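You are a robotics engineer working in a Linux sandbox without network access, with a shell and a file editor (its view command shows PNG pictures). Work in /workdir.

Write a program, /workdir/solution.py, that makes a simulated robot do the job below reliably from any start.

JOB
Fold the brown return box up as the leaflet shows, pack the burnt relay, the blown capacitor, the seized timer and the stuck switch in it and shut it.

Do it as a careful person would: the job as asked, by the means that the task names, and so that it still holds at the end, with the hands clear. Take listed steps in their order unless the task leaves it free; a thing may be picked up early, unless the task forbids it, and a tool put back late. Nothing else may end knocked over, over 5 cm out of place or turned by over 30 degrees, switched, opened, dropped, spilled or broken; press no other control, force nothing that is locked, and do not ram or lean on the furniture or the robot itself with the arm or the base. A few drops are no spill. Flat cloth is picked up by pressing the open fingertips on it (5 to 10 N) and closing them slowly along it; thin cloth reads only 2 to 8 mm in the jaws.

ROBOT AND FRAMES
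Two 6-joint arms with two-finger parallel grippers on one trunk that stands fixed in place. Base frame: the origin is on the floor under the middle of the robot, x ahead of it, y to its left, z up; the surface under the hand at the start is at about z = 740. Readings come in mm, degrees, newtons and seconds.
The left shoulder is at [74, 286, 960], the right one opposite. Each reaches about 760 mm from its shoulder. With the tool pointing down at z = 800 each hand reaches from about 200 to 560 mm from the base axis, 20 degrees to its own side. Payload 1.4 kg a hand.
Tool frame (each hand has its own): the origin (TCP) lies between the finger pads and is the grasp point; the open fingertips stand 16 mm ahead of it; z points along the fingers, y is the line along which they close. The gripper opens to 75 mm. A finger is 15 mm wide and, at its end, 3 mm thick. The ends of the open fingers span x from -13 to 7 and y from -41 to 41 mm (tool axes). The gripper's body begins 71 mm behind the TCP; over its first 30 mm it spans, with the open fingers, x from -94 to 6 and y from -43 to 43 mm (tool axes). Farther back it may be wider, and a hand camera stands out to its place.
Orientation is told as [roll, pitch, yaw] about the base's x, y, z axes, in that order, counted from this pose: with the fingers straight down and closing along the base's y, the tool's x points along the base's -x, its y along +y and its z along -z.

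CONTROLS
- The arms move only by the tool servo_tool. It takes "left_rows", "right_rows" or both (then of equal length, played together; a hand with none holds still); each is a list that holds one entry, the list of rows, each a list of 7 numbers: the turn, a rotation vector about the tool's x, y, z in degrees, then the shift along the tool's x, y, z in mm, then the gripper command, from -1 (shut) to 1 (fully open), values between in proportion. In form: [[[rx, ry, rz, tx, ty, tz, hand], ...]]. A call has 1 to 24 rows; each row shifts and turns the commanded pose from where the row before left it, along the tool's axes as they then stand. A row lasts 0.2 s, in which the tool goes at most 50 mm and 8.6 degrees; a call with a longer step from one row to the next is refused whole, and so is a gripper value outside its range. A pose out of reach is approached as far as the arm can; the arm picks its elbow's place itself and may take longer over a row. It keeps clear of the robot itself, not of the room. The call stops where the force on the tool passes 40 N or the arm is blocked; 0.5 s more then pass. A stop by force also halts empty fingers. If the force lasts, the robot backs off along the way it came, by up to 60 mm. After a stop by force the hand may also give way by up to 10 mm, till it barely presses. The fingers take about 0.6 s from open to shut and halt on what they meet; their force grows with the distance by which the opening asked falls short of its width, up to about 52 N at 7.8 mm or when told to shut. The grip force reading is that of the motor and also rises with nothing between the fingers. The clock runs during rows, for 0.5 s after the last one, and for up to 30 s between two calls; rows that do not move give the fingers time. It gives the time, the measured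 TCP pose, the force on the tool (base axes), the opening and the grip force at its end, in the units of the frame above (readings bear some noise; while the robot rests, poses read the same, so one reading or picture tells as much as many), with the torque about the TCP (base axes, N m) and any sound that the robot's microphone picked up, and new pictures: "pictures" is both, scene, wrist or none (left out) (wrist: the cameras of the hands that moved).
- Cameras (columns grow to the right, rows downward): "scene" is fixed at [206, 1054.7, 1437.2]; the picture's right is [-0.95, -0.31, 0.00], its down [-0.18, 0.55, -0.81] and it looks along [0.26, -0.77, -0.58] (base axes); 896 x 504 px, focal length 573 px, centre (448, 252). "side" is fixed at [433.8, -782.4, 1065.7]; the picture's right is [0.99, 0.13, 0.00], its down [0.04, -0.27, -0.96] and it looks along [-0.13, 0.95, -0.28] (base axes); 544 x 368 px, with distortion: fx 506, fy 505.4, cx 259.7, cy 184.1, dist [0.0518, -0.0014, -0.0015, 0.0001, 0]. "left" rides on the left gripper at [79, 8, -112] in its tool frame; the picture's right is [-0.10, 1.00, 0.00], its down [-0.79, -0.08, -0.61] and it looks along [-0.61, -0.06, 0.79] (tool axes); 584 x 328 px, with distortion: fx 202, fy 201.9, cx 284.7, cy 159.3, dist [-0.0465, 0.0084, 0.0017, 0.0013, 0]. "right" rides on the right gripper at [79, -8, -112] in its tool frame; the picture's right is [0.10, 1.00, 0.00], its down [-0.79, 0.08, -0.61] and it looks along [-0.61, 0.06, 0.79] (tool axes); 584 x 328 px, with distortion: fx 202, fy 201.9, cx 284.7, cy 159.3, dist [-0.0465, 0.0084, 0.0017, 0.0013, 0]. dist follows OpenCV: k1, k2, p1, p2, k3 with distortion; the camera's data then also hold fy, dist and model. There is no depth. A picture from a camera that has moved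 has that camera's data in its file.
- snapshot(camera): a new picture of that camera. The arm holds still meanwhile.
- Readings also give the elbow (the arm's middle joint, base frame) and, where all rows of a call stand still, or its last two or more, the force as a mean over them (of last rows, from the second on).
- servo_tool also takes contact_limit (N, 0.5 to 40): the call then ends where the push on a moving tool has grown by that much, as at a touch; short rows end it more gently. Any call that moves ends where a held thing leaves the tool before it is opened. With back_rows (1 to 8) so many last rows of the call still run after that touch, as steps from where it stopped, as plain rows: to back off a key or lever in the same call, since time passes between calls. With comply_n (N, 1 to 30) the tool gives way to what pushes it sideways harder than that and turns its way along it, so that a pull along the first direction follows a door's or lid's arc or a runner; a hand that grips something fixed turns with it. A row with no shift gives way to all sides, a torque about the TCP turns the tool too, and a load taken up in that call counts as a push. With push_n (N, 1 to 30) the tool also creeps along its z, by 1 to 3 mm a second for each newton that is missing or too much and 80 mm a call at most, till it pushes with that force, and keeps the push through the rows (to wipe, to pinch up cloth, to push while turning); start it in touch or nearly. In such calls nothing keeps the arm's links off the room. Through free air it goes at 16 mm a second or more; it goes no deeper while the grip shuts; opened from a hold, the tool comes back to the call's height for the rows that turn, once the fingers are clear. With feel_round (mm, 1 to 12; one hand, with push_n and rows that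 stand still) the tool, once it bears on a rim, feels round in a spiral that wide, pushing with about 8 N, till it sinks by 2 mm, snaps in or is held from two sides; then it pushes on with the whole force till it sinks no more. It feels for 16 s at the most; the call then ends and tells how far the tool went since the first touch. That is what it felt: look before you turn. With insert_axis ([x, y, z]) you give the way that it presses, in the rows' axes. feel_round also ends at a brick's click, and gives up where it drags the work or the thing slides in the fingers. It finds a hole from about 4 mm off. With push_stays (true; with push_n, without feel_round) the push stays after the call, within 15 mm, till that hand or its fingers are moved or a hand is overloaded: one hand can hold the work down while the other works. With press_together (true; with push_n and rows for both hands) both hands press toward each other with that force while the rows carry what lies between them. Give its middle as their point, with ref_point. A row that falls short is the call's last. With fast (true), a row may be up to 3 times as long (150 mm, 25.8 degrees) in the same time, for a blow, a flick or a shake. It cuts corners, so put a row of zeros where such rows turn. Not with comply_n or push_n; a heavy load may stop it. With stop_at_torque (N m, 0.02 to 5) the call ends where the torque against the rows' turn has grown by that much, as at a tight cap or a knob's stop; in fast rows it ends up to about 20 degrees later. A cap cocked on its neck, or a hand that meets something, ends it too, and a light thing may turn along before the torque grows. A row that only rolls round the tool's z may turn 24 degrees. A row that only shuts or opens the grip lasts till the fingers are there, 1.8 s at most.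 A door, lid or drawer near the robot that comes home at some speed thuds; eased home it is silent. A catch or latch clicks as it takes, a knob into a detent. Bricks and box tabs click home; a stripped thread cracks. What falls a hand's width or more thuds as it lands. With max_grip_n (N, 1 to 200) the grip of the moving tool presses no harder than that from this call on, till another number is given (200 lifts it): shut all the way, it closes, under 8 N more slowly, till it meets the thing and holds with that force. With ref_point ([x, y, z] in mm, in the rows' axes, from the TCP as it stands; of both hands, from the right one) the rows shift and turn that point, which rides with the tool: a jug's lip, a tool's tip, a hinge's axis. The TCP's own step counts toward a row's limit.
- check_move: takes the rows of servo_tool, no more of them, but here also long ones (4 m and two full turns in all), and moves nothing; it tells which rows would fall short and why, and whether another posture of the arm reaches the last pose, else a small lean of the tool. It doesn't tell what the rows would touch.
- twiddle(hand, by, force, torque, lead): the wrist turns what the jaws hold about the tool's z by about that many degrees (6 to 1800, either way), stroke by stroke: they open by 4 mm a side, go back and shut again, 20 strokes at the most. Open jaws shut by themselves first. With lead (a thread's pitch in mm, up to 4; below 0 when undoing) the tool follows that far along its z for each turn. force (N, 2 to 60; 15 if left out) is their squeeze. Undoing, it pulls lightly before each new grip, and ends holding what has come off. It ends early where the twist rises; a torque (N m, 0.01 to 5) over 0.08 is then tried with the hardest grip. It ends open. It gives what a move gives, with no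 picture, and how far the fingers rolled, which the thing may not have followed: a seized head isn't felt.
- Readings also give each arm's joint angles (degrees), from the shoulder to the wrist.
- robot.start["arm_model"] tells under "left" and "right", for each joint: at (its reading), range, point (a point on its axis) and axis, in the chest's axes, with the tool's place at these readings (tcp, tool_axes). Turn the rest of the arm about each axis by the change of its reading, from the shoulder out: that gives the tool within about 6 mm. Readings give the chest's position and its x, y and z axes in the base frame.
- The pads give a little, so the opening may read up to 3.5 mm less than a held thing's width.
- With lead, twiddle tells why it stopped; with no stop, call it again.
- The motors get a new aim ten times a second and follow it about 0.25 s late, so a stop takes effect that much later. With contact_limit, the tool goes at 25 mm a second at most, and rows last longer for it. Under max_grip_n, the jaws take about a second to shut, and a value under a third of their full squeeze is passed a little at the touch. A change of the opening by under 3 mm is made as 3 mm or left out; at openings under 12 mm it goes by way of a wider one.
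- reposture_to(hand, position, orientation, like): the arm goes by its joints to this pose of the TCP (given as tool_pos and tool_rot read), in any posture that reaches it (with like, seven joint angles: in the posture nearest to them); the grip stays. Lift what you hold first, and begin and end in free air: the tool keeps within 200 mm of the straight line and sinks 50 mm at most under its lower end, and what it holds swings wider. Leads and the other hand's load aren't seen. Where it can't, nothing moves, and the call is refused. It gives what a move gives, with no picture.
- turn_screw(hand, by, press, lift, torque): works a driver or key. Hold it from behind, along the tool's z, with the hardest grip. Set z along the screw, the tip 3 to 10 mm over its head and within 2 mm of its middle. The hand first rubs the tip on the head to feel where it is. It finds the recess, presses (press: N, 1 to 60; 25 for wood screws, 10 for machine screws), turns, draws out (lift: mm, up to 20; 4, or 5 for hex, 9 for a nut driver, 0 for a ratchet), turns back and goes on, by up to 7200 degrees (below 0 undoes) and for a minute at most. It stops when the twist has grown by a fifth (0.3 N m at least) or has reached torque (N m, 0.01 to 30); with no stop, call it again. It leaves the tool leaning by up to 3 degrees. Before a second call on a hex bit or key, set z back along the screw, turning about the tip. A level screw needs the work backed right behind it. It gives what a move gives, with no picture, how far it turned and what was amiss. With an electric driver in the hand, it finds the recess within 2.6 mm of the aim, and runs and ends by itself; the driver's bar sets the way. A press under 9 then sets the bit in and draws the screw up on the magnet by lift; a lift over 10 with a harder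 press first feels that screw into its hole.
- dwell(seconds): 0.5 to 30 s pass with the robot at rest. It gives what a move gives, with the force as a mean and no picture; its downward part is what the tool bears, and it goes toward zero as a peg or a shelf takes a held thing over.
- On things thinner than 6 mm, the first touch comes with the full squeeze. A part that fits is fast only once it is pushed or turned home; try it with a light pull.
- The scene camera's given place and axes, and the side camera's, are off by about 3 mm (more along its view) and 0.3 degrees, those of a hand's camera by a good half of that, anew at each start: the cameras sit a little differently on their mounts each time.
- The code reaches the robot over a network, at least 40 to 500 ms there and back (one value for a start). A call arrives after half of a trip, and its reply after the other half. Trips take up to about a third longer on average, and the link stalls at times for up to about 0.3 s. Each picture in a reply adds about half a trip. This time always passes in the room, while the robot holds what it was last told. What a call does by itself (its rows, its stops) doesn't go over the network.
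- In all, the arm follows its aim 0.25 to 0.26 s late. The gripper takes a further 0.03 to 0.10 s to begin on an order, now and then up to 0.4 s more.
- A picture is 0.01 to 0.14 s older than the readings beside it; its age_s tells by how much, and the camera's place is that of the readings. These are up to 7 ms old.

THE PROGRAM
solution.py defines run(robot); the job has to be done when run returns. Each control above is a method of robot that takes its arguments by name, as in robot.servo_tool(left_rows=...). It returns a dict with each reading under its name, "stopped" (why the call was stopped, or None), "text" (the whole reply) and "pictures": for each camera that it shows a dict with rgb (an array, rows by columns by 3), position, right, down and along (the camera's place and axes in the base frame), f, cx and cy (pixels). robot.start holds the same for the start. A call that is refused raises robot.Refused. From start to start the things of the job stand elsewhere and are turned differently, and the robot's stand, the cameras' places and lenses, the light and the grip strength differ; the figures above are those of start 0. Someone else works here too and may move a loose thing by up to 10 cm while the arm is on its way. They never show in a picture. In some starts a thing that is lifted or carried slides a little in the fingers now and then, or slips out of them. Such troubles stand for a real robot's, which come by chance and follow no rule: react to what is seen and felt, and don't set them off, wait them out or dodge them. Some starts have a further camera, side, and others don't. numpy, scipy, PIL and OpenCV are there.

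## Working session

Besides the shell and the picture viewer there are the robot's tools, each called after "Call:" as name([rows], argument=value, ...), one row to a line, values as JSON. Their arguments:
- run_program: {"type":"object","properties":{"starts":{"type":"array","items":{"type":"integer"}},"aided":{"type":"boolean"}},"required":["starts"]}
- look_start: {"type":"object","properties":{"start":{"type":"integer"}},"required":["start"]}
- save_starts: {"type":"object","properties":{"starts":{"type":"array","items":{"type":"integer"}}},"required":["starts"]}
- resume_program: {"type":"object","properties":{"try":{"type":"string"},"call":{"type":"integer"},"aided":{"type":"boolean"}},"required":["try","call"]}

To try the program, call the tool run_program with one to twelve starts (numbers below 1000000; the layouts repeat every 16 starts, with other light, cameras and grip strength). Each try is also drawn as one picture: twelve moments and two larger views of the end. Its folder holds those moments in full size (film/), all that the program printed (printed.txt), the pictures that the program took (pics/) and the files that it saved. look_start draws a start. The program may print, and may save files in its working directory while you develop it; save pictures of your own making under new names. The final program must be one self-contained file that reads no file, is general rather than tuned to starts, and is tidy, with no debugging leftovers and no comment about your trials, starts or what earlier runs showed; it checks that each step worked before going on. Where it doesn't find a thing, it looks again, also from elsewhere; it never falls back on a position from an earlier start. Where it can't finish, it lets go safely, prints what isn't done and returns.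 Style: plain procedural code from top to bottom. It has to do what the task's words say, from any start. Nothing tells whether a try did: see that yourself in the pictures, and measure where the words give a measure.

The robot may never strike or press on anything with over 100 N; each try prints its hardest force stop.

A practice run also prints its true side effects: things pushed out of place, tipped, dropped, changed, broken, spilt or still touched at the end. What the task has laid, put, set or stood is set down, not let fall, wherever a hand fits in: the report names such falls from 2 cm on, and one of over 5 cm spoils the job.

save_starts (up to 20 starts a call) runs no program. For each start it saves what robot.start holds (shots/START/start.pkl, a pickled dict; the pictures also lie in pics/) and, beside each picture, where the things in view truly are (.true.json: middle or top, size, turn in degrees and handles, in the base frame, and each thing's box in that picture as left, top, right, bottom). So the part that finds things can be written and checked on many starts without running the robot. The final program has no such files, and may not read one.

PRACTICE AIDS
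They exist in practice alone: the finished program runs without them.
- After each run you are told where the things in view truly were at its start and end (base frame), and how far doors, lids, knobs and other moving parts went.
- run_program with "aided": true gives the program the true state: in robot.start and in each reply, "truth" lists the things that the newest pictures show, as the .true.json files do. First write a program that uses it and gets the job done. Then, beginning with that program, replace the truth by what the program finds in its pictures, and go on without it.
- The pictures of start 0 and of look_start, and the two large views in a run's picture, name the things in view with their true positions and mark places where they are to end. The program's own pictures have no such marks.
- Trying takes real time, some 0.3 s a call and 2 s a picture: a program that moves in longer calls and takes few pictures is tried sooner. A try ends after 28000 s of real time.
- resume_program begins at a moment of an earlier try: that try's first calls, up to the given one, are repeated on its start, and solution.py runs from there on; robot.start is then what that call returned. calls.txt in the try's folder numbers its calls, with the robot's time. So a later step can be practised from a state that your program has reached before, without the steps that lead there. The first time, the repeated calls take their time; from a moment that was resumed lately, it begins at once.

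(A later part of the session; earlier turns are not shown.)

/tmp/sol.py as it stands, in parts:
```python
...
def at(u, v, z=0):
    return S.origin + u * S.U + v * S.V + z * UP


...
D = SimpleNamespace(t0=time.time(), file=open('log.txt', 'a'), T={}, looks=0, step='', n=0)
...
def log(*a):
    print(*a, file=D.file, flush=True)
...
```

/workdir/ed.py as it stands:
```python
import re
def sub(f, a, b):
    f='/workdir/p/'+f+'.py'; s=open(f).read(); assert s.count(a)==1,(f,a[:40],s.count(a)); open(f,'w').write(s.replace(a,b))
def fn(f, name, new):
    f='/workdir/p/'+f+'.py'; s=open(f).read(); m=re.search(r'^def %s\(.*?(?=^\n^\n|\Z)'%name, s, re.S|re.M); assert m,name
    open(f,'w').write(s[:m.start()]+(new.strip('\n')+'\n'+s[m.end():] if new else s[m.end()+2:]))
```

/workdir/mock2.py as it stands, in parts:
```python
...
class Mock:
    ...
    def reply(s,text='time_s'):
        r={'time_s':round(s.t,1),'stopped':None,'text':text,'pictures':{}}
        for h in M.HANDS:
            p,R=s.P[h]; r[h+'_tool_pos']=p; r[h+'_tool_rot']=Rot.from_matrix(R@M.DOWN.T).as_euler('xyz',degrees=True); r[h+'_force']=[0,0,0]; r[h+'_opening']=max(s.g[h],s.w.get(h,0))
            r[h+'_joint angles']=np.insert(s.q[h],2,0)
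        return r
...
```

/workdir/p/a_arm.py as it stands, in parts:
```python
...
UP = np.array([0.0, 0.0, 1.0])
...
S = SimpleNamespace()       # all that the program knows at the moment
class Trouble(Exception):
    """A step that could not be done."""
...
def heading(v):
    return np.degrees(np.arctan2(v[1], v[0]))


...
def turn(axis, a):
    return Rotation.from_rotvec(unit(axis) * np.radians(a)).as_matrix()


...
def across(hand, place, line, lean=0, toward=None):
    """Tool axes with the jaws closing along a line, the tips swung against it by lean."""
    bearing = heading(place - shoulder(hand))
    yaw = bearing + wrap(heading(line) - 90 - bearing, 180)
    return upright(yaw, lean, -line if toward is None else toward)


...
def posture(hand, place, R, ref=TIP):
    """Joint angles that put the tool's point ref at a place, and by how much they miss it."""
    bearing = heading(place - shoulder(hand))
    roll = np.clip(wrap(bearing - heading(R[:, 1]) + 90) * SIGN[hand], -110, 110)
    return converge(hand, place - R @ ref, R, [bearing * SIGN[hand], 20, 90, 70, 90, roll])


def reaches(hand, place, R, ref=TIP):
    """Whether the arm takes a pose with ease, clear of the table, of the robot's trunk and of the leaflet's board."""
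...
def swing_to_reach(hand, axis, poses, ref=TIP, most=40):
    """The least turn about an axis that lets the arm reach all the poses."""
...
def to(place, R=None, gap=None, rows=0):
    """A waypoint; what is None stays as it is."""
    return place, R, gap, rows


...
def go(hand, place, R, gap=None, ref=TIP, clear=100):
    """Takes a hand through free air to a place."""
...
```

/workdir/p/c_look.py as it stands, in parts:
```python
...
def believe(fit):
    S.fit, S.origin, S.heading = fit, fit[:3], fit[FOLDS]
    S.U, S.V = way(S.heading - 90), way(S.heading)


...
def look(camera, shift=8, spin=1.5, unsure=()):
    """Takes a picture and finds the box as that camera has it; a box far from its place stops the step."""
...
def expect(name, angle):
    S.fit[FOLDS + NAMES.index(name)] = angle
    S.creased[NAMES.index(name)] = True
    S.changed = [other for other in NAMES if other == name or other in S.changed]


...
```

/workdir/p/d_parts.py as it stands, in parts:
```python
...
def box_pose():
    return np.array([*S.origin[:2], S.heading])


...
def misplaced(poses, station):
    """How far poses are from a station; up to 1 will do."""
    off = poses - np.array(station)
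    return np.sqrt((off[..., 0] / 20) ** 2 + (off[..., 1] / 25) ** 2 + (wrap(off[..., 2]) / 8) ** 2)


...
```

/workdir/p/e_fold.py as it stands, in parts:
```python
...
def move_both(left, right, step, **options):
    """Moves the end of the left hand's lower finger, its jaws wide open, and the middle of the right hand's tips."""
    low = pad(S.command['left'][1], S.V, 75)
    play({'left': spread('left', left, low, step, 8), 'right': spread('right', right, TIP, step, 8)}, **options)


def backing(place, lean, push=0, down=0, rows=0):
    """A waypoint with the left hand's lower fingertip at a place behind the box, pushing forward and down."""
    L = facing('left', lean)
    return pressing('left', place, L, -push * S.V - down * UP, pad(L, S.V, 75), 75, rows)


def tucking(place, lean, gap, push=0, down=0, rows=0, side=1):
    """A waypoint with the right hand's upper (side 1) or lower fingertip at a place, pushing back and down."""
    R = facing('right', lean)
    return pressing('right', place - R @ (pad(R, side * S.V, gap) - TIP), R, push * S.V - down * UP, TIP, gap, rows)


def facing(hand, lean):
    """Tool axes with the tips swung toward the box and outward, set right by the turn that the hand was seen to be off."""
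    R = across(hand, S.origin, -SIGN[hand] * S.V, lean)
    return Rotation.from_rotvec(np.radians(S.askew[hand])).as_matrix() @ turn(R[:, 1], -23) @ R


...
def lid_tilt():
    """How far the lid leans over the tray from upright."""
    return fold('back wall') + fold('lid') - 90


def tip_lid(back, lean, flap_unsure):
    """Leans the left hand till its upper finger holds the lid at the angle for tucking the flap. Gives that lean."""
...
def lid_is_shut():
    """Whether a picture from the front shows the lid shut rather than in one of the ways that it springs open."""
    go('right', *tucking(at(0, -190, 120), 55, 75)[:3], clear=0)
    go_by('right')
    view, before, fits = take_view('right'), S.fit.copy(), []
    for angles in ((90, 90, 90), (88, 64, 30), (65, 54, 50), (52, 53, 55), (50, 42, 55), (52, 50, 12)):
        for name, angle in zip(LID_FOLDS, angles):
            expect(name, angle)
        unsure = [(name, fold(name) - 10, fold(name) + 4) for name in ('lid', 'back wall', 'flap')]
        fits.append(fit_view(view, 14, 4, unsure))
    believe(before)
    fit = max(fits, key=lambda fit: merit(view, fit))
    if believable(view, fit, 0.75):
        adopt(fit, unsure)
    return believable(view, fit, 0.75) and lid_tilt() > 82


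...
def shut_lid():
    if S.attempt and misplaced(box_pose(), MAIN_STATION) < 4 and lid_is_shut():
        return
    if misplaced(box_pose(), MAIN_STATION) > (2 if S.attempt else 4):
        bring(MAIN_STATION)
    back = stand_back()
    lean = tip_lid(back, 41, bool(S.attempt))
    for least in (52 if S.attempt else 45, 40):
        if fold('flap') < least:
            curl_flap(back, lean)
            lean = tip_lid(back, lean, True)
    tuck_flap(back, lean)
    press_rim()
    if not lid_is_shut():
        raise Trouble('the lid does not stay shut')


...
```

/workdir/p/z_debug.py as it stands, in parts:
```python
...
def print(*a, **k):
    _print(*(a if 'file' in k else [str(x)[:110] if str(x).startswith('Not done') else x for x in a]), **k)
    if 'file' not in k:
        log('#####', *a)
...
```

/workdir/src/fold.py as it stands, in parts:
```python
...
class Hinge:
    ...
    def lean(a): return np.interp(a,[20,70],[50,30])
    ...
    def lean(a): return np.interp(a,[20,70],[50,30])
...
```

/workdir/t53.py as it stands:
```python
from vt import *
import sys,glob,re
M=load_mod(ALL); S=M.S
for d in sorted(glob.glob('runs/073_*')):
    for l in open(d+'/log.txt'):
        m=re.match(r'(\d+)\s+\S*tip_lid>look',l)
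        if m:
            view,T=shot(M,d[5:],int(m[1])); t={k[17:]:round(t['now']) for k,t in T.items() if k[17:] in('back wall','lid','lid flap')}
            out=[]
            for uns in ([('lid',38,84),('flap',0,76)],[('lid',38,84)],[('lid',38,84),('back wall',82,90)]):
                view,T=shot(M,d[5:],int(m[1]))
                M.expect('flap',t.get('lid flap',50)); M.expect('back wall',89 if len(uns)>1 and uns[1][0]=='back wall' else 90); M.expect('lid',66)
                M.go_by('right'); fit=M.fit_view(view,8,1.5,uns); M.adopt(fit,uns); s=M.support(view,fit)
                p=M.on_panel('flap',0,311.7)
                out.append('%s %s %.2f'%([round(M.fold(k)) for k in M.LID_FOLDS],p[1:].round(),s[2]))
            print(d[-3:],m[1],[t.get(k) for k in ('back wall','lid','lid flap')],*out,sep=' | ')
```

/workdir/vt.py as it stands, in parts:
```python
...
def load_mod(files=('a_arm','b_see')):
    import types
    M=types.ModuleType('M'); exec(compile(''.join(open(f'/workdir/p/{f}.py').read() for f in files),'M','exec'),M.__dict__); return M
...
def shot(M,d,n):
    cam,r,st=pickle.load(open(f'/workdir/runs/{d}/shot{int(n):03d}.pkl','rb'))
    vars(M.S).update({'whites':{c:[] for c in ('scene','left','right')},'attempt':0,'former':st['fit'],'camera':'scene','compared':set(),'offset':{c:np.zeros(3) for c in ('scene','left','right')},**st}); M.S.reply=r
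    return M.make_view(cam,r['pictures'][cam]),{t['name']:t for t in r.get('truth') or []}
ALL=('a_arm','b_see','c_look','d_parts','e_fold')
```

```bash
cd /workdir; cat p/d_parts.py
```

```text
# ---------------------------------------------------------------- moving the parts

GRASP = np.array([-4.0, 0.0, 6.0])      # the point of the tool that goes to a part's middle
THINNEST = 12       # the least that the jaws read with a part in them
PARKING = [np.array([x, y, TABLE]) for x in (621, 546) for y in (-335, -262)]
HANDOVER = [np.array([x, y, TABLE]) for x in (450, 380, 310, 510) for y in (-100, -170, -30)]
FLAT_STATION = (400, -10, 0)        # x, y and heading for the sides and ears
MAIN_STATION = (388, -170, 90)      # for the front wall, the flap, packing and shutting
WING_STATIONS = {'right': (310, -30, 0), 'left': (318, -66, 18)}


def off_blank(place, pose):
    """How far a place is from the flat blank when that lies at x, y and heading."""
    x, y, a = np.moveaxis(np.asarray(pose, float), -1, 0)
    u = np.abs((place[0] - x) * sin(a) - (place[1] - y) * cos(a))
    v = (place[0] - x) * cos(a) + (place[1] - y) * sin(a)
    return np.min([np.hypot(np.maximum(u - half, 0), np.maximum(np.maximum(low - v, v - high), 0))
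                   for half, low, high in ((141, -137, 134), (129, 134, 268), (88, -186, 324))], 0)


def box_pose():
    return np.array([*S.origin[:2], S.heading])


def room_at(place):
    return off_blank(place, box_pose()) > 40


def survey():
    """Rough places of the parts, seen from the next pair of lookouts."""
    S.surveys += 1
    go_both(*(lookout(hand, (S.surveys - 1) % 3) for hand in HANDS), clear=200)
    views = [upright_view(take_view(hand)) for hand in HANDS] + [take_view('scene')]
    rest('left')
    return spot_parts(views, -365 if S.surveys < 3 else -480)


def make_room(hand):
    if hand == 'left' or tip('left')[1] < 300:
        rest(OTHER[hand])


def inspect(place):
    """The parts round a place as a hand's camera shows them from close by, the nearest first."""
    hand = 'right' if apart(place, [shoulder('right')]) < max(665, apart(place, [shoulder('left')])) else 'left'
    out = (place - shoulder(hand)) * [1, 1, 0]
    spot = shoulder(hand) + unit(out) * np.clip(np.linalg.norm(out), 190, 560) + 95 * UP
    for shift, lean in product((0, 30, 60), (5, -10, 20, -25, 35)):
        R = upright(heading(out), lean, out)
        if reaches(hand, spot + [shift, 0, 0], R):
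            break
    make_room(hand)
    go(hand, spot + [shift, 0, 0], R, 75)
    return parts_near(take_view(hand), place)


def choose_grip(part, goals, others):
    """A hand, tool axes and opening to take a part with, and the first goal that it can be set down at."""
    picks = []
    for hand, quarter, pitch in product(HANDS, (0, 180, 90, 270), range(-25, 46, 5)):
        yaw, gap = part.yaw + quarter, min(part.size[quarter % 180 == 0] + 28, 75)
        R = upright(yaw, pitch, way(yaw))
        corners = np.vstack([BULK - GRASP, [(0, side * (gap / 2 + 6), 10) for side in (-1, 1)]]) @ R.T
        room = min(apart(part.place + corner, others) for corner in corners if corner[2] < 22)
        if all(reaches(hand, part.place + z * UP, R, GRASP) for z in (12, 62)):
            misses = sum(np.trace(Q.T @ R) > 2.6 for Q in S.missed)
            cost = abs(pitch - 15) + 25 * (quarter % 180 > 0) + 6 * max(38 - room, 0) + 15 * misses
            picks.append((cost, hand, R, gap, pitch))
    for place, yaw, steepest in goals:
        for _, hand, R, gap, pitch in sorted(picks, key=lambda pick: pick[0]):
            Q = upright(yaw, pitch, way(yaw))
            if pitch <= steepest and all(reaches(hand, place + z * UP, Q, GRASP) for z in (12, 62)):
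                return hand, R, gap, place, Q
    return None


def draw_into_reach(part, others):
    """Presses the fingertips on a part that lies where it cannot be gripped, and draws it over the table."""
    hand = min(HANDS, key=lambda hand: apart(part.place, [shoulder(hand)]))
    out, top = part.place - shoulder(hand), PART_TOP * UP
    axes = [upright(heading(out) + roll * SIGN[hand], lean, out)
            for lean in (0, -15, 15, -30, 30, -40, 40, 45, 50, 55, 60) for roll in (0, 90)]
    axes += [upright(0, lean, (-1, 0, 0)) for lean in (20, 30, 40)]
    axes = [R for R in axes if all(reaches(hand, part.place + z * UP, R) for z in (15, 55))]
    pulls = [r * way(a) for r in (50, 80, 110) for a in range(0, 360, 15)]
    pulls = [pull for pull in pulls if axes and reaches(hand, part.place + pull + top, axes[0]) and all(
        room_at(part.place + k * pull) and apart(part.place + k * pull, others) > 55 for k in (0.5, 1))]
    if not pulls:
        raise Trouble('the %s is out of reach' % part.name)
    R, pull = axes[0], min(pulls, key=lambda pull: apart(part.place + pull, HANDOVER))
    rest(OTHER[hand])
    go(hand, part.place + top + 35 * UP, R, 75, clear=70)
    seen = parts_near(take_view(hand), part.place, 70)
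    if seen and apart(part.place, [seen[0].place]) < 28:
        start = seen[0].place + top + lag(hand) * [1, 1, 0]
        move(hand, [to(None, gap=0), to(start + 12 * UP, rows=4), pressing(hand, start, R, -4 * UP)], step=10)
        move(hand, [pressing(hand, start + k * pull, R, 2 * unit(pull) - 4 * UP) for k in (0, 0.5, 1)], step=12)
        part.place = tip(hand) * [1, 1, 0] + TABLE * UP
        move(hand, [to(tip(hand), R), to(tip(hand) + 60 * UP)])


def take_part(part, goals, others):
    """Picks a part up. Gives the hand and where to put it, or None if it is no longer or not yet held."""
    relays = [(place, heading(place - shoulder(hand)), 45) for hand in HANDS[::-1] for place in HANDOVER
              if apart(place, others + [part.place]) > 75 and room_at(place)]
    choice = choose_grip(part, goals + relays, others)
    if not choice:
        return draw_into_reach(part, others)
    hand, R, gap, goal, Q = choice
    make_room(hand)
    go(hand, part.place + 55 * UP, R, 75, GRASP, 70)
    seen = parts_near(take_view(hand), part.place, 70)
    twist = wrap(seen[0].yaw - part.yaw, 180 if part.name in PARTS else 90) if seen else 90
    if abs(twist) > 20 or apart(part.place, [seen[0].place]) > 28:
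        return None
    R = turn(UP, twist) @ R
    part.place = seen[0].place
    ahead = lag(hand, GRASP) * [1, 1, 0]
    move(hand, [to(part.place + ahead + 50 * UP, R, gap), to(part.place + ahead + 26 * UP),
                to(part.place + ahead + 6 * UP, rows=4)], GRASP, step=15)
    S.level = tip(hand, GRASP)[2] - TABLE
    settle(hand, part.place + S.level * UP, GRASP)
    widest = gap - 20 if len(S.missed) < 2 and gap < 75 else 75
    if THINNEST < grip(hand, 20) < widest and S.level < 27:
        S.carrying, S.missed = (hand, part.place, R), []
        if carry(hand, part.place + (S.level + 40) * UP, R, 0):
            return hand, goal, Q
    S.missed.append(R)
    release(hand, 75, 45 * UP)
    return None


def carry(hand, place, R, clear):
    """Takes the held part to a place. If it slips out, notes where it is to be looked for and tells so."""
    for _ in range(3):
        arrived = move(hand, route(hand, place, R, None, GRASP, clear), GRASP, step=25)
        if (opening(hand) if arrived else grip(hand, 20)) < THINNEST:
            S.carrying = None
            S.spots.append(tip(hand, GRASP) * [1, 1, 0] + TABLE * UP)
            return False
        if np.linalg.norm(tip(hand, GRASP) - place) < 25:
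            return True
    raise Trouble('the %s hand was stopped on its way' % hand)


def put_down(hand, place, R, clear):
    """Sets the held part down and lets it go. Tells whether it was held till then."""
    if not carry(hand, place + (S.level + 25) * UP, R, S.level + clear):
        return False
    move(hand, [to(place + lag(hand, GRASP) * [1, 1, 0] + (S.level - 12) * UP)], GRASP, step=7)
    S.carrying = None
    release(hand, np.clip(opening(hand) + 16, 35, 75), 60 * UP)
    return True


def park_parts():
    """Moves the parts out of the way, as far as there is room for them."""
    for _ in range(30):
        if len(S.parked) == len(PARTS):
            return
        S.spots = [spot for spot in S.spots if apart(spot, S.parked) > 45]
        if not S.spots:
            S.spots = survey()
            continue
        S.spots.sort(key=lambda spot: (apart(spot, PARKING) > 70, off_blank(spot, FLAT_STATION), spot[0]))
        seen = [part for part in inspect(S.spots.pop(0)) if apart(part.place, S.parked) > 45]
        if not seen:
            continue
        part = seen[0]
        S.spots = [other.place for other in seen[1:]] + [
            spot for spot in S.spots if apart(spot, [other.place for other in seen]) > 45]
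        others = S.spots + S.parked
        free = [place for place in PARKING if apart(place, others) > 58 and room_at(place)]
        if not free:
            S.spots.append(part.place)
            return
        taken = take_part(part, [(free[0], 0, 45)], others)
        if not taken:
            S.spots.append(part.place)
        elif put_down(*taken, 44):
            (S.parked if taken[1] is free[0] else S.spots).append(taken[1])
    raise Trouble('only %d of the parts were found' % len(S.parked))


# ---------------------------------------------------------------- pushing the flat blank into place

MIDDLE, SPREAD = 65, 185        # v of the blank's centre of friction, and the radius at which that friction acts
OUTLINE = np.array([(side * u, v) for side in (-1, 1) for u, v in (
    (88, -186), (135, -132), (141, 0), (137, 128), (129, 190), (129, 260), (70, 324))], float)


def list_pushes():
    """Pushes on the blank's edge, which turn it, and drags on its face, which don't.

    For each: the point that it acts on, the way in from the edge, the motion (u, v, turn) and its length."""
    edges = [((side * u, v), (-side * du, dv)) for side in (-1, 1) for u, vs, du, dv in (
        (140, (-105, -55, 0, 40, 65, 100), 1, 0), (128, (200, 240), 1, 0), (112, [-137], 0, 1),
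        (65, [-184], 0, 1), (0, [-184], 0, 1), (108, [268], 0.35, -0.94), (45, [324], 0, -1)) for v in vs]
    pushes = []
    for (point, inward), slant, length in product(edges, (-22, 0, 22), (20, 45, 80, 130)):
        lever, (du, dv, _) = np.subtract(point, (0, MIDDLE)), way(heading(inward) + slant)
        spin = (lever[0] * dv - lever[1] * du) / SPREAD ** 2
        scale = length / np.hypot(du - spin * lever[1], dv + spin * lever[0])
        pushes.append((*point, *inward, du * scale, dv * scale, np.degrees(spin * scale), length))
    home = np.array([S.U, S.V])[:, :2] @ (FLAT_STATION - box_pose())[:2]
    shifts = [home] + [length * way(a)[:2] for length in (40, 85, 140) for a in range(0, 360, 24)]
    for point, shift in product(((0, 0), (0, 205), (-50, 0), (50, 0), (0, -55)), shifts):
        pushes.append((*point, 0, 0, *shift, 0, np.linalg.norm(shift)))
    return np.array(pushes)


def placed(poses, points):
    """x and y of points (u, v) of the box when it lies at poses (x, y, heading)."""
    a, u, v = poses[..., 2], points[..., 0], points[..., 1]
    return poses[..., :2] + np.stack([u * sin(a) + v * cos(a), v * sin(a) - u * cos(a)], -1)


def pushed(poses, pushes, share=1.0):
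    """The poses of the blank after a share of each push."""
    du, dv, spin = np.moveaxis(share * pushes[..., 4:7], -1, 0)
    middle = placed(poses, np.array([0, MIDDLE]))
    a = poses[..., 2] + spin / 2
    middle = middle + np.sinc(spin / 360)[..., None] * np.stack([du * sin(a) + dv * cos(a),
                                                                  dv * sin(a) - du * cos(a)], -1)
    turned = np.concatenate([middle, (a + spin / 2)[..., None]], -1)
    return np.concatenate([placed(turned, np.array([0, -MIDDLE])), turned[..., 2:]], -1)


def stroke(pushes):
    """How much farther than the blank the fingertip goes: in a drag it slips."""
    return np.where(pushes[..., 2:4].any(-1, keepdims=True), 1, 1.35)


def misplaced(poses, station):
    """How far poses are from a station; up to 1 will do."""
    off = poses - np.array(station)
    return np.sqrt((off[..., 0] / 20) ** 2 + (off[..., 1] / 25) ** 2 + (wrap(off[..., 2]) / 8) ** 2)


def pushing_hand(start, end):
    """For the ways of a fingertip: whether the left hand is the one to go them, and whether it can."""
    far = [np.maximum(*(np.linalg.norm(p - shoulder(hand)[:2], axis=-1) for p in (start, end))) for hand in HANDS]
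    near = [np.minimum(*(np.linalg.norm(p - shoulder(hand)[:2], axis=-1) for p in (start, end))) for hand in HANDS]
    away = [np.maximum((unit(end - start) * unit(end - shoulder(hand)[:2])).sum(-1), 0) for hand in HANDS]
    cost = [np.where((n > 190) & (f < 570 - 110 * a ** 2), np.abs(f - 350), 999) for n, f, a in zip(near, far, away)]
    return cost[0] < cost[1], np.minimum(*cost) < 999


def plan_push(futile):
    """The first of a few pushes that take the blank to its station, clear of the leaflet, the parts and the edge."""
    pushes, poses, firsts, costs = list_pushes(), box_pose()[None], np.array([-1]), np.zeros(1)
    corners = placed(poses[0], OUTLINE)
    best = (np.inf, None)
    for _ in range(6):
        i, k = np.indices((len(poses), len(pushes))).reshape(2, -1)
        ends = pushed(poses[i], pushes[k])
        start = placed(poses[i], pushes[k, :2] - 30 * pushes[k, 2:4])
        end = placed(pushed(poses[i], pushes[k], stroke(pushes[k])), pushes[k, :2])
        good = pushing_hand(start, end)[1] & on_free_ground(start + 35) & on_free_ground(end + 35)
        good &= np.minimum(start[:, 0], end[:, 0]) > max(S.near_edge, 255)
        for point in futile:
            good &= (firsts[i] >= 0) | (pushes[k, :2] != point).any(1)
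        for place in S.parked + S.spots:
            good &= np.minimum(*(np.linalg.norm(p - place[:2], axis=1) for p in (start, end))) > 55
        i, k, ends = i[good], k[good], ends[good]
        cost = costs[i] + 1 + pushes[k, 7] / 250
        order = np.argsort(cost + 0.4 * misplaced(ends, FLAT_STATION))[:6000]
        i, k, ends, cost = i[order], k[order], ends[order], cost[order]
        good = np.ones(len(i), bool)
        for between in (pushed(poses[i], pushes[k], 0.5), ends):
            points = placed(between[:, None], OUTLINE)
            good &= on_free_ground(points).all(1) & (points[..., 0].max(1) < max(790, corners[:, 0].max()))
            good &= points[..., 0].min(1) > min(150, corners[:, 0].min() - 10)
            for place in S.parked + S.spots:
                good &= off_blank(place, between) > min(42, off_blank(place, box_pose()) - 3)
        _, kept = np.unique(np.round(ends[good] / [20, 20, 8]), axis=0, return_index=True)
        kept = np.flatnonzero(good)[np.sort(kept)[:120]]
        if not len(kept):
            break
        poses, firsts, costs = ends[kept], np.where(firsts[i[kept]] < 0, k[kept], firsts[i[kept]]), cost[kept]
        totals = costs + 2 * np.maximum(misplaced(poses, FLAT_STATION) - 0.5, 0)
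        best = min(best, (totals.min(), firsts[totals.argmin()]))
        if best[0] < costs.min() + 1:
            break
    if best[1] is None:
        raise Trouble('the blank cannot be pushed into place')
    return pushes[best[1]]


def push_points(push):
    """The way of the fingertip through a push or a drag."""
    points = [placed(box_pose(), push[:2] - 30 * push[2:4])]
    points += [placed(pushed(box_pose(), push, share * stroke(push)), push[:2] + 4 * push[2:4])
               for share in (0.05, 0.25, 0.5, 0.75, 1)]
    return [np.array([*point, TABLE]) for point in points]


def sliding_axes(hand, point, onward):
    """Tool axes for a fingertip that slides over the table. It must not lean into its way, or it would jam."""
    out = unit(point - shoulder(hand))
    side = np.cross(UP, out)
    lean = np.interp(np.linalg.norm(point - shoulder(hand)), [400, 570], [0, 30]) * out
    for most in (18, 9, 0):
        tilt = lean - np.clip((lean @ onward + 4) * (side @ onward) / ((side @ onward) ** 2 + 0.05), -most, most) * side + 0.01 * out
        R = upright(heading(out), np.linalg.norm(tilt), tilt)
        if reaches(hand, point, R):
            break
    return swing_to_reach(hand, R[:, 1], [(point, R), (point + 60 * UP, R)]) @ R


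def push_blank():
    """Takes the flat blank to its station, with a fingertip that slides on the table or presses on the card."""
    futile = []
    for _ in range(24):
        if misplaced(box_pose(), FLAT_STATION) < 1.15:
            return
        push = plan_push(futile)
        points = push_points(push)
        onward = unit(points[-1] - points[0])
        hand = 'left' if pushing_hand(points[0][:2], points[-1][:2])[0] else 'right'
        axes = [sliding_axes(hand, point, onward) for point in points]
        rest(OTHER[hand])
        go(hand, points[0] + 70 * UP, axes[0], 0, clear=70)
        look(hand)
        before, points, ahead = box_pose(), push_points(push), lag(hand) * [1, 1, 0]
        move(hand, [to(points[0] + ahead + 18 * UP), to(points[0] + ahead - 9 * UP, rows=4)])
        depth = (tip(hand)[2] - TABLE) * UP
        path = [pressing(hand, point + depth, R, 2.5 * onward - 3 * UP) for point, R in zip(points, axes)]
        move(hand, path, step=14)
        short = np.clip((points[-1] - tip(hand)) @ onward, 0, 35)
        if short > 10:
            move(hand, [to(path[-1][0] + short * onward + 2 * UP)], step=14)
        move(hand, [to(tip(hand) - 4 * onward + 15 * UP, axes[-1]), to(tip(hand) - 10 * onward + 90 * UP)])
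        S.fit[[0, 1, FOLDS]] = pushed(before, push)
        if not locate(take_view('scene'), 25, 130):
            find_again()
        go_by(hand)
        moved = np.linalg.norm(placed(box_pose(), push[:2]) - placed(before, push[:2]))
        futile = futile + [push[:2]] if moved < 0.3 * push[7] else []
    raise Trouble('the blank would not go into place')


def first_look():
    """Finds the blank, and roughly the parts, in the first pictures."""
    if not locate(S.first_views[0], 180, 230):
        find_again()
    corners = placed(box_pose(), OUTLINE)
    S.bounds = np.vstack([corners + 12, (474, 9999), (9999, 215)])
    far_left = table_grid(475, 800, 285, 560, 12)
    S.board = far_left[~on_free_ground(far_left)]       # where the foot of the leaflet's board may be
    S.near_edge = corners[:, 0].min() + 15
    S.spots = spot_parts(S.first_views[:1] + [upright_view(view) for view in S.first_views[1:]], -365)


def clear_table():
    """Parks the parts and pushes the blank to where both hands reach it."""
    rest('left')
    park_parts()
    if not locate(take_view('scene')):
        find_again()
    push_blank()
    park_parts()
    if len(S.parked) < len(PARTS):
        raise Trouble('there is no room to put the parts aside')
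```

```bash
cd /workdir; grep -n "def tip_lid" -A14 p_bak_1500/e_fold.py; grep -n "def shut_lid" -A32 p_bak_1500/e_fold.py; cat t51.py; cat vt.py | head -50; cat x_sab.py
```

```text
584:def tip_lid(back, lean):
585-    """Leans the left hand till its upper finger holds the lid at the angle for tucking the flap. Gives that lean."""
586-    R = across('right', S.origin, -S.V, 65)
587-    for _ in range(5):
588-        move_both([backing(back, lean, 1.5, 2.5, 3)], [to(at(-30, -140, 70), turn(R[:, 1], -10) @ R, 75)], 25)
589-        expect('lid', 65)
590-        look('right', unsure=[('lid', 38, 84), ('flap', 0, 76)])
591-        if abs(fold('lid') - 65) < 4:
592-            return lean
593-        lean += np.clip(fold('lid') - 65, -9, 9)
594-    raise Trouble('the lid would not lean over')
595-
596-
597-def curl_flap(back, lean):
598-    """Folds a flap that stands out too straight, by pushing on its edge with the flank of the shut fingers."""
655:def shut_lid():
656-    if misplaced(box_pose(), MAIN_STATION) > 4:
657-        bring(MAIN_STATION)
658-    back = stand_back()
659-    lean = tip_lid(back, 41)
660-    if fold('flap') < 45 or S.attempt and fold('flap') < 52:
661-        curl_flap(back, lean)
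662-        lean = tip_lid(back, lean)
663-    tuck_flap(back, lean)
664-    R, rim = across('right', at(0, -65), S.V), at(0, -65, 52)
665-    go('right', rim + 45 * UP, R, 24, clear=0)
666-    ahead = lag('right') * [1, 1, 0]
667-    move('right', [to(rim + ahead), pressing('right', rim + ahead, R, -10 * UP)], step=8)
668-    back = finger_end('left', S.V)
669-    move_both([backing(back + 5 * S.V + 5 * UP, 20), backing(back + 40 * S.V + 70 * UP, 30)], [to(None)], 15)
670-    move('right', [to(rim + ahead, R), to(rim + 20 * UP, rows=3), to(rim + 60 * UP - 30 * S.V)], step=15)
671-    rest('left')
672-    if not lid_is_shut():
673-        expect('flap', 55)
674-        raise Trouble('the lid does not stay shut')
675-
676-
677-# ---------------------------------------------------------------- the job
678-
679-STEPS = [('find the box', first_look), ('clear the table', clear_table),
680-         ('bend the left side', bend_side, 'left'), ('bend the right side', bend_side, 'right'),
681-         ('raise the left side', raise_side, 'left'), ('raise the right side', raise_side, 'right'),
682-         ('fold in the right front ear', fold_ear, 'right', -1), ('fold in the left front ear', fold_ear, 'left', -1),
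683-         ('fold in the right back ear', fold_ear, 'right', 1), ('fold in the left back ear', fold_ear, 'left', 1),
684-         ('fold the front wall', fold_front), ('bend the back wall', bend_back),
685-         ('fold the right wing', fold_wing, 'right'), ('fold the left wing', fold_wing, 'left'),
686-         ('fold the flap', fold_flap), ('raise the back wall', raise_back),
687-         ('pack the parts', pack), ('shut the lid', shut_lid)]
from vt import *
import sys,glob,re
M=load_mod(ALL); S=M.S
ims=[]
cases=[]
for d in sorted(glob.glob('runs/07[23]_*')):
    for l in open(d+'/log.txt'):
        m=re.match(r'(\d+)\s+\S*survey (right|left)',l)
        if m: cases.append((d[5:],int(m[1])))
rng=np.random.default_rng(0)
for d,n in cases:
    out=[]
    for k in range(3):
        view,T=shot(M,d,n); S.former=S.fit.copy(); S.changed=[]; S.attempt=1
        b=T.get('brown return box'); 
        f=S.fit.copy(); f[:2]+=rng.uniform(-70,70,2)*(k>0); f[6]+=rng.uniform(-15,15)*(k>0); ref=S.fit.copy(); M.believe(f)
        t=time.time(); ok=M.locate(view,40,200); s=M.support(view,S.fit)
        out.append('%s %s %.2f/%d %.0fs'%(ok,(S.fit-ref)[[0,1,6]].round(),s[2],s[1],time.time()-t))
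    print(d,n,view.camera,'BW',round(M.fold('back wall')),ref[[0,1,6]].round(),b and np.round(b['centre'][:2]),*out,sep=' | ')
    if M.fold('back wall')>20: ims.append(draw(M,view,S.fit,1.5,'%s:%d'%(d,n)))
while len(ims)%2: ims.append(ims[0]*0)
cv2.imwrite('v/t45.png',np.vstack([np.hstack(ims[i:i+2]) for i in range(0,min(len(ims),6),2)]))
import numpy as np, cv2, pickle, time
def load_mod(files=('a_arm','b_see')):
    import types
    M=types.ModuleType('M'); exec(compile(''.join(open(f'/workdir/p/{f}.py').read() for f in files),'M','exec'),M.__dict__); return M
def draw(M,view,fit,scale=2,txt=''):
    im=cv2.resize(cv2.cvtColor(view.rgb,cv2.COLOR_RGB2BGR),None,fx=scale,fy=scale,interpolation=cv2.INTER_CUBIC)
    m=cv2.resize(view.free,None,fx=scale,fy=scale)<0.5; im[m,1]=np.minimum(255,im[m,1].astype(int)+25)
    e=M.visible_edges(view,fit)
    if len(e.rim):
        s=M.edge_strength(view,e,1).max(1)
        for p,r,k in zip(M.project(view,e.points),e.rim,s):
            c=((0,255,0) if r else (255,255,0)) if k>0.3 else ((0,0,255) if r else (255,0,255))
            cv2.circle(im,tuple(np.round((p+0.5)*scale-0.5).astype(int)),1,c,-1)
    cv2.putText(im,txt,(4,im.shape[0]-8),cv2.FONT_HERSHEY_SIMPLEX,0.45,(255,255,255),1,cv2.LINE_AA)
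    return im
np.set_printoptions(precision=1,suppress=True,linewidth=200)
def shot(M,d,n):
    cam,r,st=pickle.load(open(f'/workdir/runs/{d}/shot{int(n):03d}.pkl','rb'))
    vars(M.S).update({'whites':{c:[] for c in ('scene','left','right')},'attempt':0,'former':st['fit'],'camera':'scene','compared':set(),'offset':{c:np.zeros(3) for c in ('scene','left','right')},**st}); M.S.reply=r
    return M.make_view(cam,r['pictures'][cam]),{t['name']:t for t in r.get('truth') or []}
ALL=('a_arm','b_see','c_look','d_parts','e_fold')

_tip_lid = tip_lid
def tip_lid(back, lean):
    for l in (47, 41):
        for u, v, z, a, sw in ((-30, -135, 85, 60, -10), (-30, -140, 70, 65, -10), (-45, -130, 80, 65, -18), (-20, -150, 85, 55, 0)):
            R = across('right', S.origin, -S.V, a)
            move_both([backing(back, l, 1.5, 2.5, 3)], [to(at(u, v, z), turn(R[:, 1], sw) @ R, 75)], 25)
            expect('lid', 63)
            fit = S.fit.copy()
            look('right', unsure=[('lid', 38, 84), ('flap', 0, 76)])
            believe(fit)
    return _tip_lid(back, 41)
```

```bash
cd /workdir; cp -r p p_bak_1515; cat > /tmp/e.py <<'EOF'
from ed import *
fn('e_fold','tip_lid','''def tip_lid(back, lean, unsure):
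    """Leans the left hand till its upper finger holds the lid at the angle for tucking the flap. Gives that lean."""
    R = across('right', S.origin, -S.V, 65)
    for _ in range(5):
        move_both([backing(back, lean, 1.5, 2.5, 3)], [to(at(-30, -140, 70), turn(R[:, 1], -10) @ R, 75)], 25)
        expect('back wall', 90)
        expect('lid', 65)
        look('right', unsure=[('lid', 38, 84)] + unsure)
        if abs(lid_tilt() - 65) < 4:
            return lean
        lean += np.clip(lid_tilt() - 65, -9, 9)
    raise Trouble('the lid would not lean over')
''')
sub('e_fold',"lean = tip_lid(back, 41, bool(S.attempt))","lean = tip_lid(back, 41, [('flap', 0, 76)] * bool(S.attempt))")
sub('e_fold',"lean = tip_lid(back, lean, True)","lean = tip_lid(back, lean, [('back wall', 82, 90), ('flap', 0, 76)])")
EOF
PYTHONPATH=/workdir python3 /tmp/e.py
cat > t54.py <<'EOF'
from vt import *
import itertools
M=load_mod(ALL); S=M.S
view,T=shot(M,'073_start204',448)
S.margin=10
bad=0
for dx,dy,a in itertools.product((-60,-30,0,30,60),(-70,-35,0,35,70),(-20,0,20)):
    f=S.fit.copy(); f[:2]=388+dx,-170+dy; f[6]=90+a; M.believe(f)
    if M.misplaced(M.box_pose(),M.MAIN_STATION)>4: continue
    place,R,gap,_=M.tucking(M.at(0,-190,120),55,75)
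    q,miss=M.posture('right',place,R)
    ok=M.reaches('right',place,R)
    if not ok: print(dx,dy,a,ok,round(miss,1),q); bad+=1
print(bad)
EOF
python3 t54.py; python3 t53.py 2>&1 | tail -30
```

```text
-60 0 -20 False 0.0 [-60.   24.7 134.6  46.9  32.6 -44. ]
-60 0 20 False 9.1 [-31.3  60.3  68.4  88.   37.8 -61.4]
-30 -35 -20 False 0.0 [-58.3  30.6 123.4  49.7  31.9 -41.1]
-30 -35 20 False 155.3 [-33.   81.6  19.1  88.   38.8 -63. ]
-30 0 -20 False 0.0 [-54.2  24.7 133.   39.7  30.5 -33.7]
-30 0 20 False 34.3 [-29.3  66.7  54.9  88.   36.6 -58.8]
-30 35 -20 False 0.0 [-49.1  18.4 142.5  27.8  29.3 -23.6]
-30 35 20 False 0.0 [-25.3  60.4  66.9  84.5  34.4 -53.2]
0 -70 -20 False 0.0 [-57.1  37.  111.2  53.7  31.4 -38.9]
0 -70 20 False 174.5 [-34.5  79.1  22.   86.1  39.4 -63.1]
0 -35 -20 False 0.0 [-53.5  31.2 121.3  43.8  30.2 -32.3]
0 -35 20 False 157.8 [-31.2  78.4  25.6  88.   37.4 -58.8]
0 0 -20 False 0.0 [-49.1  25.3 130.9  32.6  29.3 -23.7]
0 0 20 False 97.1 [-27.6  78.8  27.9  88.   35.6 -56.2]
0 35 -20 False 0.0 [-43.9  19.6 140.3  19.5  28.9 -12.9]
0 35 20 False 9.1 [-23.8  67.4  52.6  88.   33.6 -50.7]
0 70 -20 False 0.0 [-37.5  14.2 149.4   4.4  29.6   0.1]
30 -70 0 False 0.0 [-42.7  62.8  62.   84.6  33.3 -48.9]
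30 -35 20 False 144.8 [-29.5  79.9  22.   85.5  36.3 -56.6]
30 0 20 False 136.3 [-26.   80.4  22.2  88.   34.6 -52.8]
30 35 20 False 78.6 [-22.4  81.7  21.8  88.   32.9 -48.2]
60 0 20 False 111.5 [-24.7  80.6  22.   84.1  33.7 -49.2]
22
193 | 458 | [90, 64, 43] | [90, 65, 45] [-256.  844.] 0.92 | [90, 66, 43] [-257.  844.] 0.93 | [88, 66, 43] [-254.  849.] 0.92
193 | 466 | [86, 67, 56] | [90, 68, 57] [-267.  834.] 0.93 | [90, 68, 56] [-267.  834.] 0.92 | [84, 70, 56] [-259.  845.] 0.94
200 | 436 | [90, 58, 49] | [90, 60, 51] [-240.  855.] 0.88 | [90, 61, 49] [-242.  855.] 0.89 | [87, 62, 49] [-237.  859.] 0.87
200 | 438 | [90, 65, 49] | [90, 67, 50] [-247.  834.] 0.92 | [90, 67, 49] [-247.  834.] 0.91 | [87, 68, 49] [-243.  839.] 0.93
202 | 433 | [90, 66, 50] | [90, 67, 51] [-276.  837.] 1.00 | [90, 67, 50] [-276.  837.] 0.98 | [89, 67, 50] [-275.  838.] 0.98
204 | 471 | [90, 64, 52] | [90, 66, 55] [-264.  839.] 0.90 | [90, 66, 52] [-264.  840.] 0.89 | [88, 67, 52] [-262.  843.] 0.90
205 | 416 | [90, 66, 45] | [90, 71, 42] [-278.  824.] 0.96 | [90, 71, 45] [-277.  823.] 0.94 | [85, 73, 45] [-270.  833.] 0.91
205 | 418 | [90, 63, 45] | [90, 65, 48] [-268.  843.] 0.91 | [90, 65, 45] [-269.  843.] 0.91 | [87, 67, 45] [-265.  847.] 0.90
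206 | 505 | [90, 64, 45] | [90, 65, 48] [-262.  842.] 0.87 | [90, 65, 45] [-263.  844.] 0.86 | [89, 65, 45] [-261.  845.] 0.86
206 | 527 | [90, 71, 45] | [90, 70, 48] [-267.  827.] 0.93 | [90, 70, 45] [-268.  828.] 0.93 | [91, 70, 45] [-269.  825.] 0.93
206 | 529 | [90, 70, 45] | [90, 69, 46] [-267.  830.] 0.88 | [90, 70, 45] [-267.  829.] 0.88 | [91, 70, 45] [-268.  827.] 0.88
206 | 531 | [89, 67, 45] | [90, 68, 48] [-265.  836.] 0.90 | [90, 68, 45] [-266.  837.] 0.91 | [87, 69, 45] [-262.  842.] 0.91
206 | 539 | [84, 66, 56] | [90, 64, 62] [-269.  841.] 0.87 | [90, 64, 56] [-271.  843.] 0.87 | [81, 68, 56] [-259.  855.] 0.87
208 | 482 | [91, 56, None] | [90, 60, 65] [-241.  853.] 0.75 | [90, 60, 50] [-244.  860.] 0.76 | [86, 61, 50] [-237.  868.] 0.76
208 | 484 | [91, 63, 69] | [90, 65, 71] [-250.  840.] 0.85 | [90, 65, 69] [-251.  838.] 0.82 | [88, 66, 69] [-248.  844.] 0.86
211 | 437 | [90, 70, 42] | [90, 70, 42] [-256.  838.] 0.97 | [90, 70, 42] [-256.  838.] 0.97 | [91, 70, 42] [-256.  836.] 0.97
211 | 439 | [90, 66, 42] | [90, 68, 45] [-252.  842.] 0.91 | [90, 68, 42] [-253.  843.] 0.91 | [88, 69, 42] [-249.  848.] 0.91
211 | 447 | [84, 68, 56] | [90, 62, 63] [-245.  849.] 0.88 | [90, 63, 56] [-248.  849.] 0.88 | [85, 65, 56] [-241.  858.] 0.88
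212 | 503 | [90, 70, 53] | [90, 72, 52] [-252.  834.] 0.95 | [90, 72, 53] [-252.  833.] 0.95 | [88, 72, 53] [-250.  835.] 0.95
212 | 505 | [90, 66, 53] | [90, 69, 52] [-252.  840.] 0.96 | [90, 70, 53] [-254.  836.] 0.94 | [86, 70, 53] [-248.  847.] 0.95
212 | 507 | [88, 64, 53] | [90, 66, 52] [-249.  851.] 0.94 | [90, 66, 53] [-249.  851.] 0.94 | [85, 67, 53] [-242.  860.] 0.94
217 | 493 | [90, 52, None] | [90, 54, 54] [-222.  878.] 0.83 | [90, 54, 50] [-223.  880.] 0.82 | [87, 56, 50] [-217.  883.] 0.81
217 | 495 | [91, 61, 55] | [90, 62, 55] [-237.  856.] 0.85 | [90, 62, 55] [-237.  856.] 0.85 | [88, 63, 55] [-234.  859.] 0.85
219 | 473 | [91, 65, 52] | [90, 67, 56] [-268.  835.] 0.90 | [90, 66, 52] [-269.  837.] 0.92 | [88, 68, 52] [-266.  840.] 0.91
223 | 538 | [90, 66, 51] | [90, 68, 53] [-256.  833.] 0.88 | [90, 68, 51] [-257.  834.] 0.89 | [87, 69, 51] [-254.  836.] 0.86
```

```bash
cd /workdir; cat > t54.py <<'EOF'
from vt import *
import itertools
M=load_mod(ALL); S=M.S
view,T=shot(M,'073_start204',448)
S.margin=10
from collections import Counter
c=Counter()
for dx,dy,a in itertools.product((-60,-30,0,30,60),(-70,-35,0,35,70),(-20,-10,0,10,20)):
    f=S.fit.copy(); f[:2]=388+dx,-170+dy; f[6]=90+a; M.believe(f)
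    if M.misplaced(M.box_pose(),M.MAIN_STATION)>4: continue
    place,R,gap,_=M.tucking(M.at(0,-190,120),55,75)
    try:
        T=M.swing_to_reach('right',M.UP,[(place,R)])
        c[round(M.heading(T[:,0]))]+=1
    except M.Trouble: print(dx,dy,a,'no')
print(c)
EOF
python3 t54.py
```

```text
-60 -35 -10 no
-60 0 -20 no
-30 -35 -20 no
Counter({0: 50, -5: 8, -10: 7, 5: 5, -15: 5, 20: 5, 25: 2, 35: 2, -20: 2})
```

```bash
cd /workdir; cat > /tmp/e.py <<'EOF'
from ed import *
sub('e_fold',"""    go('right', *tucking(at(0, -190, 120), 55, 75)[:3], clear=0)
""","""    go('right', S.origin + [0, -215, 110], turn(UP, 90 - S.heading) @ facing('right', 55), 75, clear=0)
""")
EOF
cat > t54.py <<'EOF'
from vt import *
import itertools
M=load_mod(ALL); S=M.S
view,T=shot(M,'073_start204',448)
S.margin=10
f=S.fit.copy(); f[:2]=388,-170; f[6]=90; M.believe(f)
print(M.tucking(M.at(0,-190,120),55,75)[0]-S.origin)
for off in ([0,-190,120],[0,-211,90]):
  print(off)
  for dx,dy,a in itertools.product((-60,-30,0,30,60),(-70,-35,0,35,70),(0,)):
    f=S.fit.copy(); f[:2]=388+dx,-170+dy; f[6]=90+a; M.believe(f)
    if M.misplaced(M.box_pose(),M.MAIN_STATION)>4: continue
    place=S.origin+off; R=M.turn(M.UP,90-S.heading)@M.facing('right',55)
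    q,miss=M.posture('right',place,R)
    if not M.reaches('right',place,R): print(dx,dy,a,round(miss,1),q)
EOF
python3 t54.py
```

```text
[   1.5 -209.8   88.2]
[0, -190, 120]
[0, -211, 90]
30 -70 0 0.0 [-43.   62.7  61.9  85.1  33.5 -49.3]
```

```bash
cd /workdir; sed -i 's/\[0, -215, 110\]/[0, -210, 88]/' /tmp/e.py; PYTHONPATH=/workdir python3 /tmp/e.py; grep -n "def lid_is_shut" -A4 p/e_fold.py
cat > x_fault.py <<'EOF'

_play_cap = play
def play(*a, **k):
    if S.reply['time_s'] > 1700:
        raise RuntimeError('capped')
    return _play_cap(*a, **k)
_begin2 = begin
def begin(robot):
    _begin2(robot)
    D.kind = ['none', 'flap', 'flap', 'shut', 'flap', 'pack'][int(abs(sum(robot.start['left_tool_pos']) + sum(robot.start['right_tool_pos'])) * 10) % 6]
    print('fault', D.kind)
def once(kind):
    hit = D.kind == kind
    if hit:
        D.kind = 'none'
        log('        INJECT', kind)
    return hit
_fif, _lis, _pib = flap_is_folded, lid_is_shut, parts_in_box
def flap_is_folded():
    return _fif() and not once('flap')
def lid_is_shut():
    return _lis() and not once('shut')
def parts_in_box():
    if once('pack'):
        raise Trouble('injected')
    return _pib()
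EOF
python3 build.py tries=4 extra=x_fault.py pics=move_both out=/tmp/sol.py; python3 mock2.py 3 soft 2>&1 | tail -5; python3 build.py tries=4 extra=x_fault.py pics=move_both
```

```text
663:def lid_is_shut():
664-    """Whether a picture from the front shows the lid shut rather than in one of the ways that it springs open."""
665-    go('right', S.origin + [0, -210, 88], turn(UP, 90 - S.heading) @ facing('right', 55), 75, clear=0)
666-    go_by('right')
667-    view, before, fits = take_view('right'), S.fit.copy(), []
2241 lines
fault flap
   MOCK 387 ['rest', 'go', 'move', 'play', 'play'] left 1 (0, 'e0 body233 board464', array([35., 59., 33., 73., 86., 34.]), array([467., -27., 905.]))
The box is folded, packed and shut.
0:0/0s 1:0/123s 2:62/55s 3:88/53s 4:114/114s 5:174/114s 6:234/30s 7:249/30s 8:264/29s 9:279/29s 10:294/111s 11:348/14s 12:357/56s 13:386/59s 14:416/42s 15:437/21s 16:447/88s 17:498/52s  real 15
time 1022.100000000002 calls 525 pics 97 pushes 3
2241 lines
```

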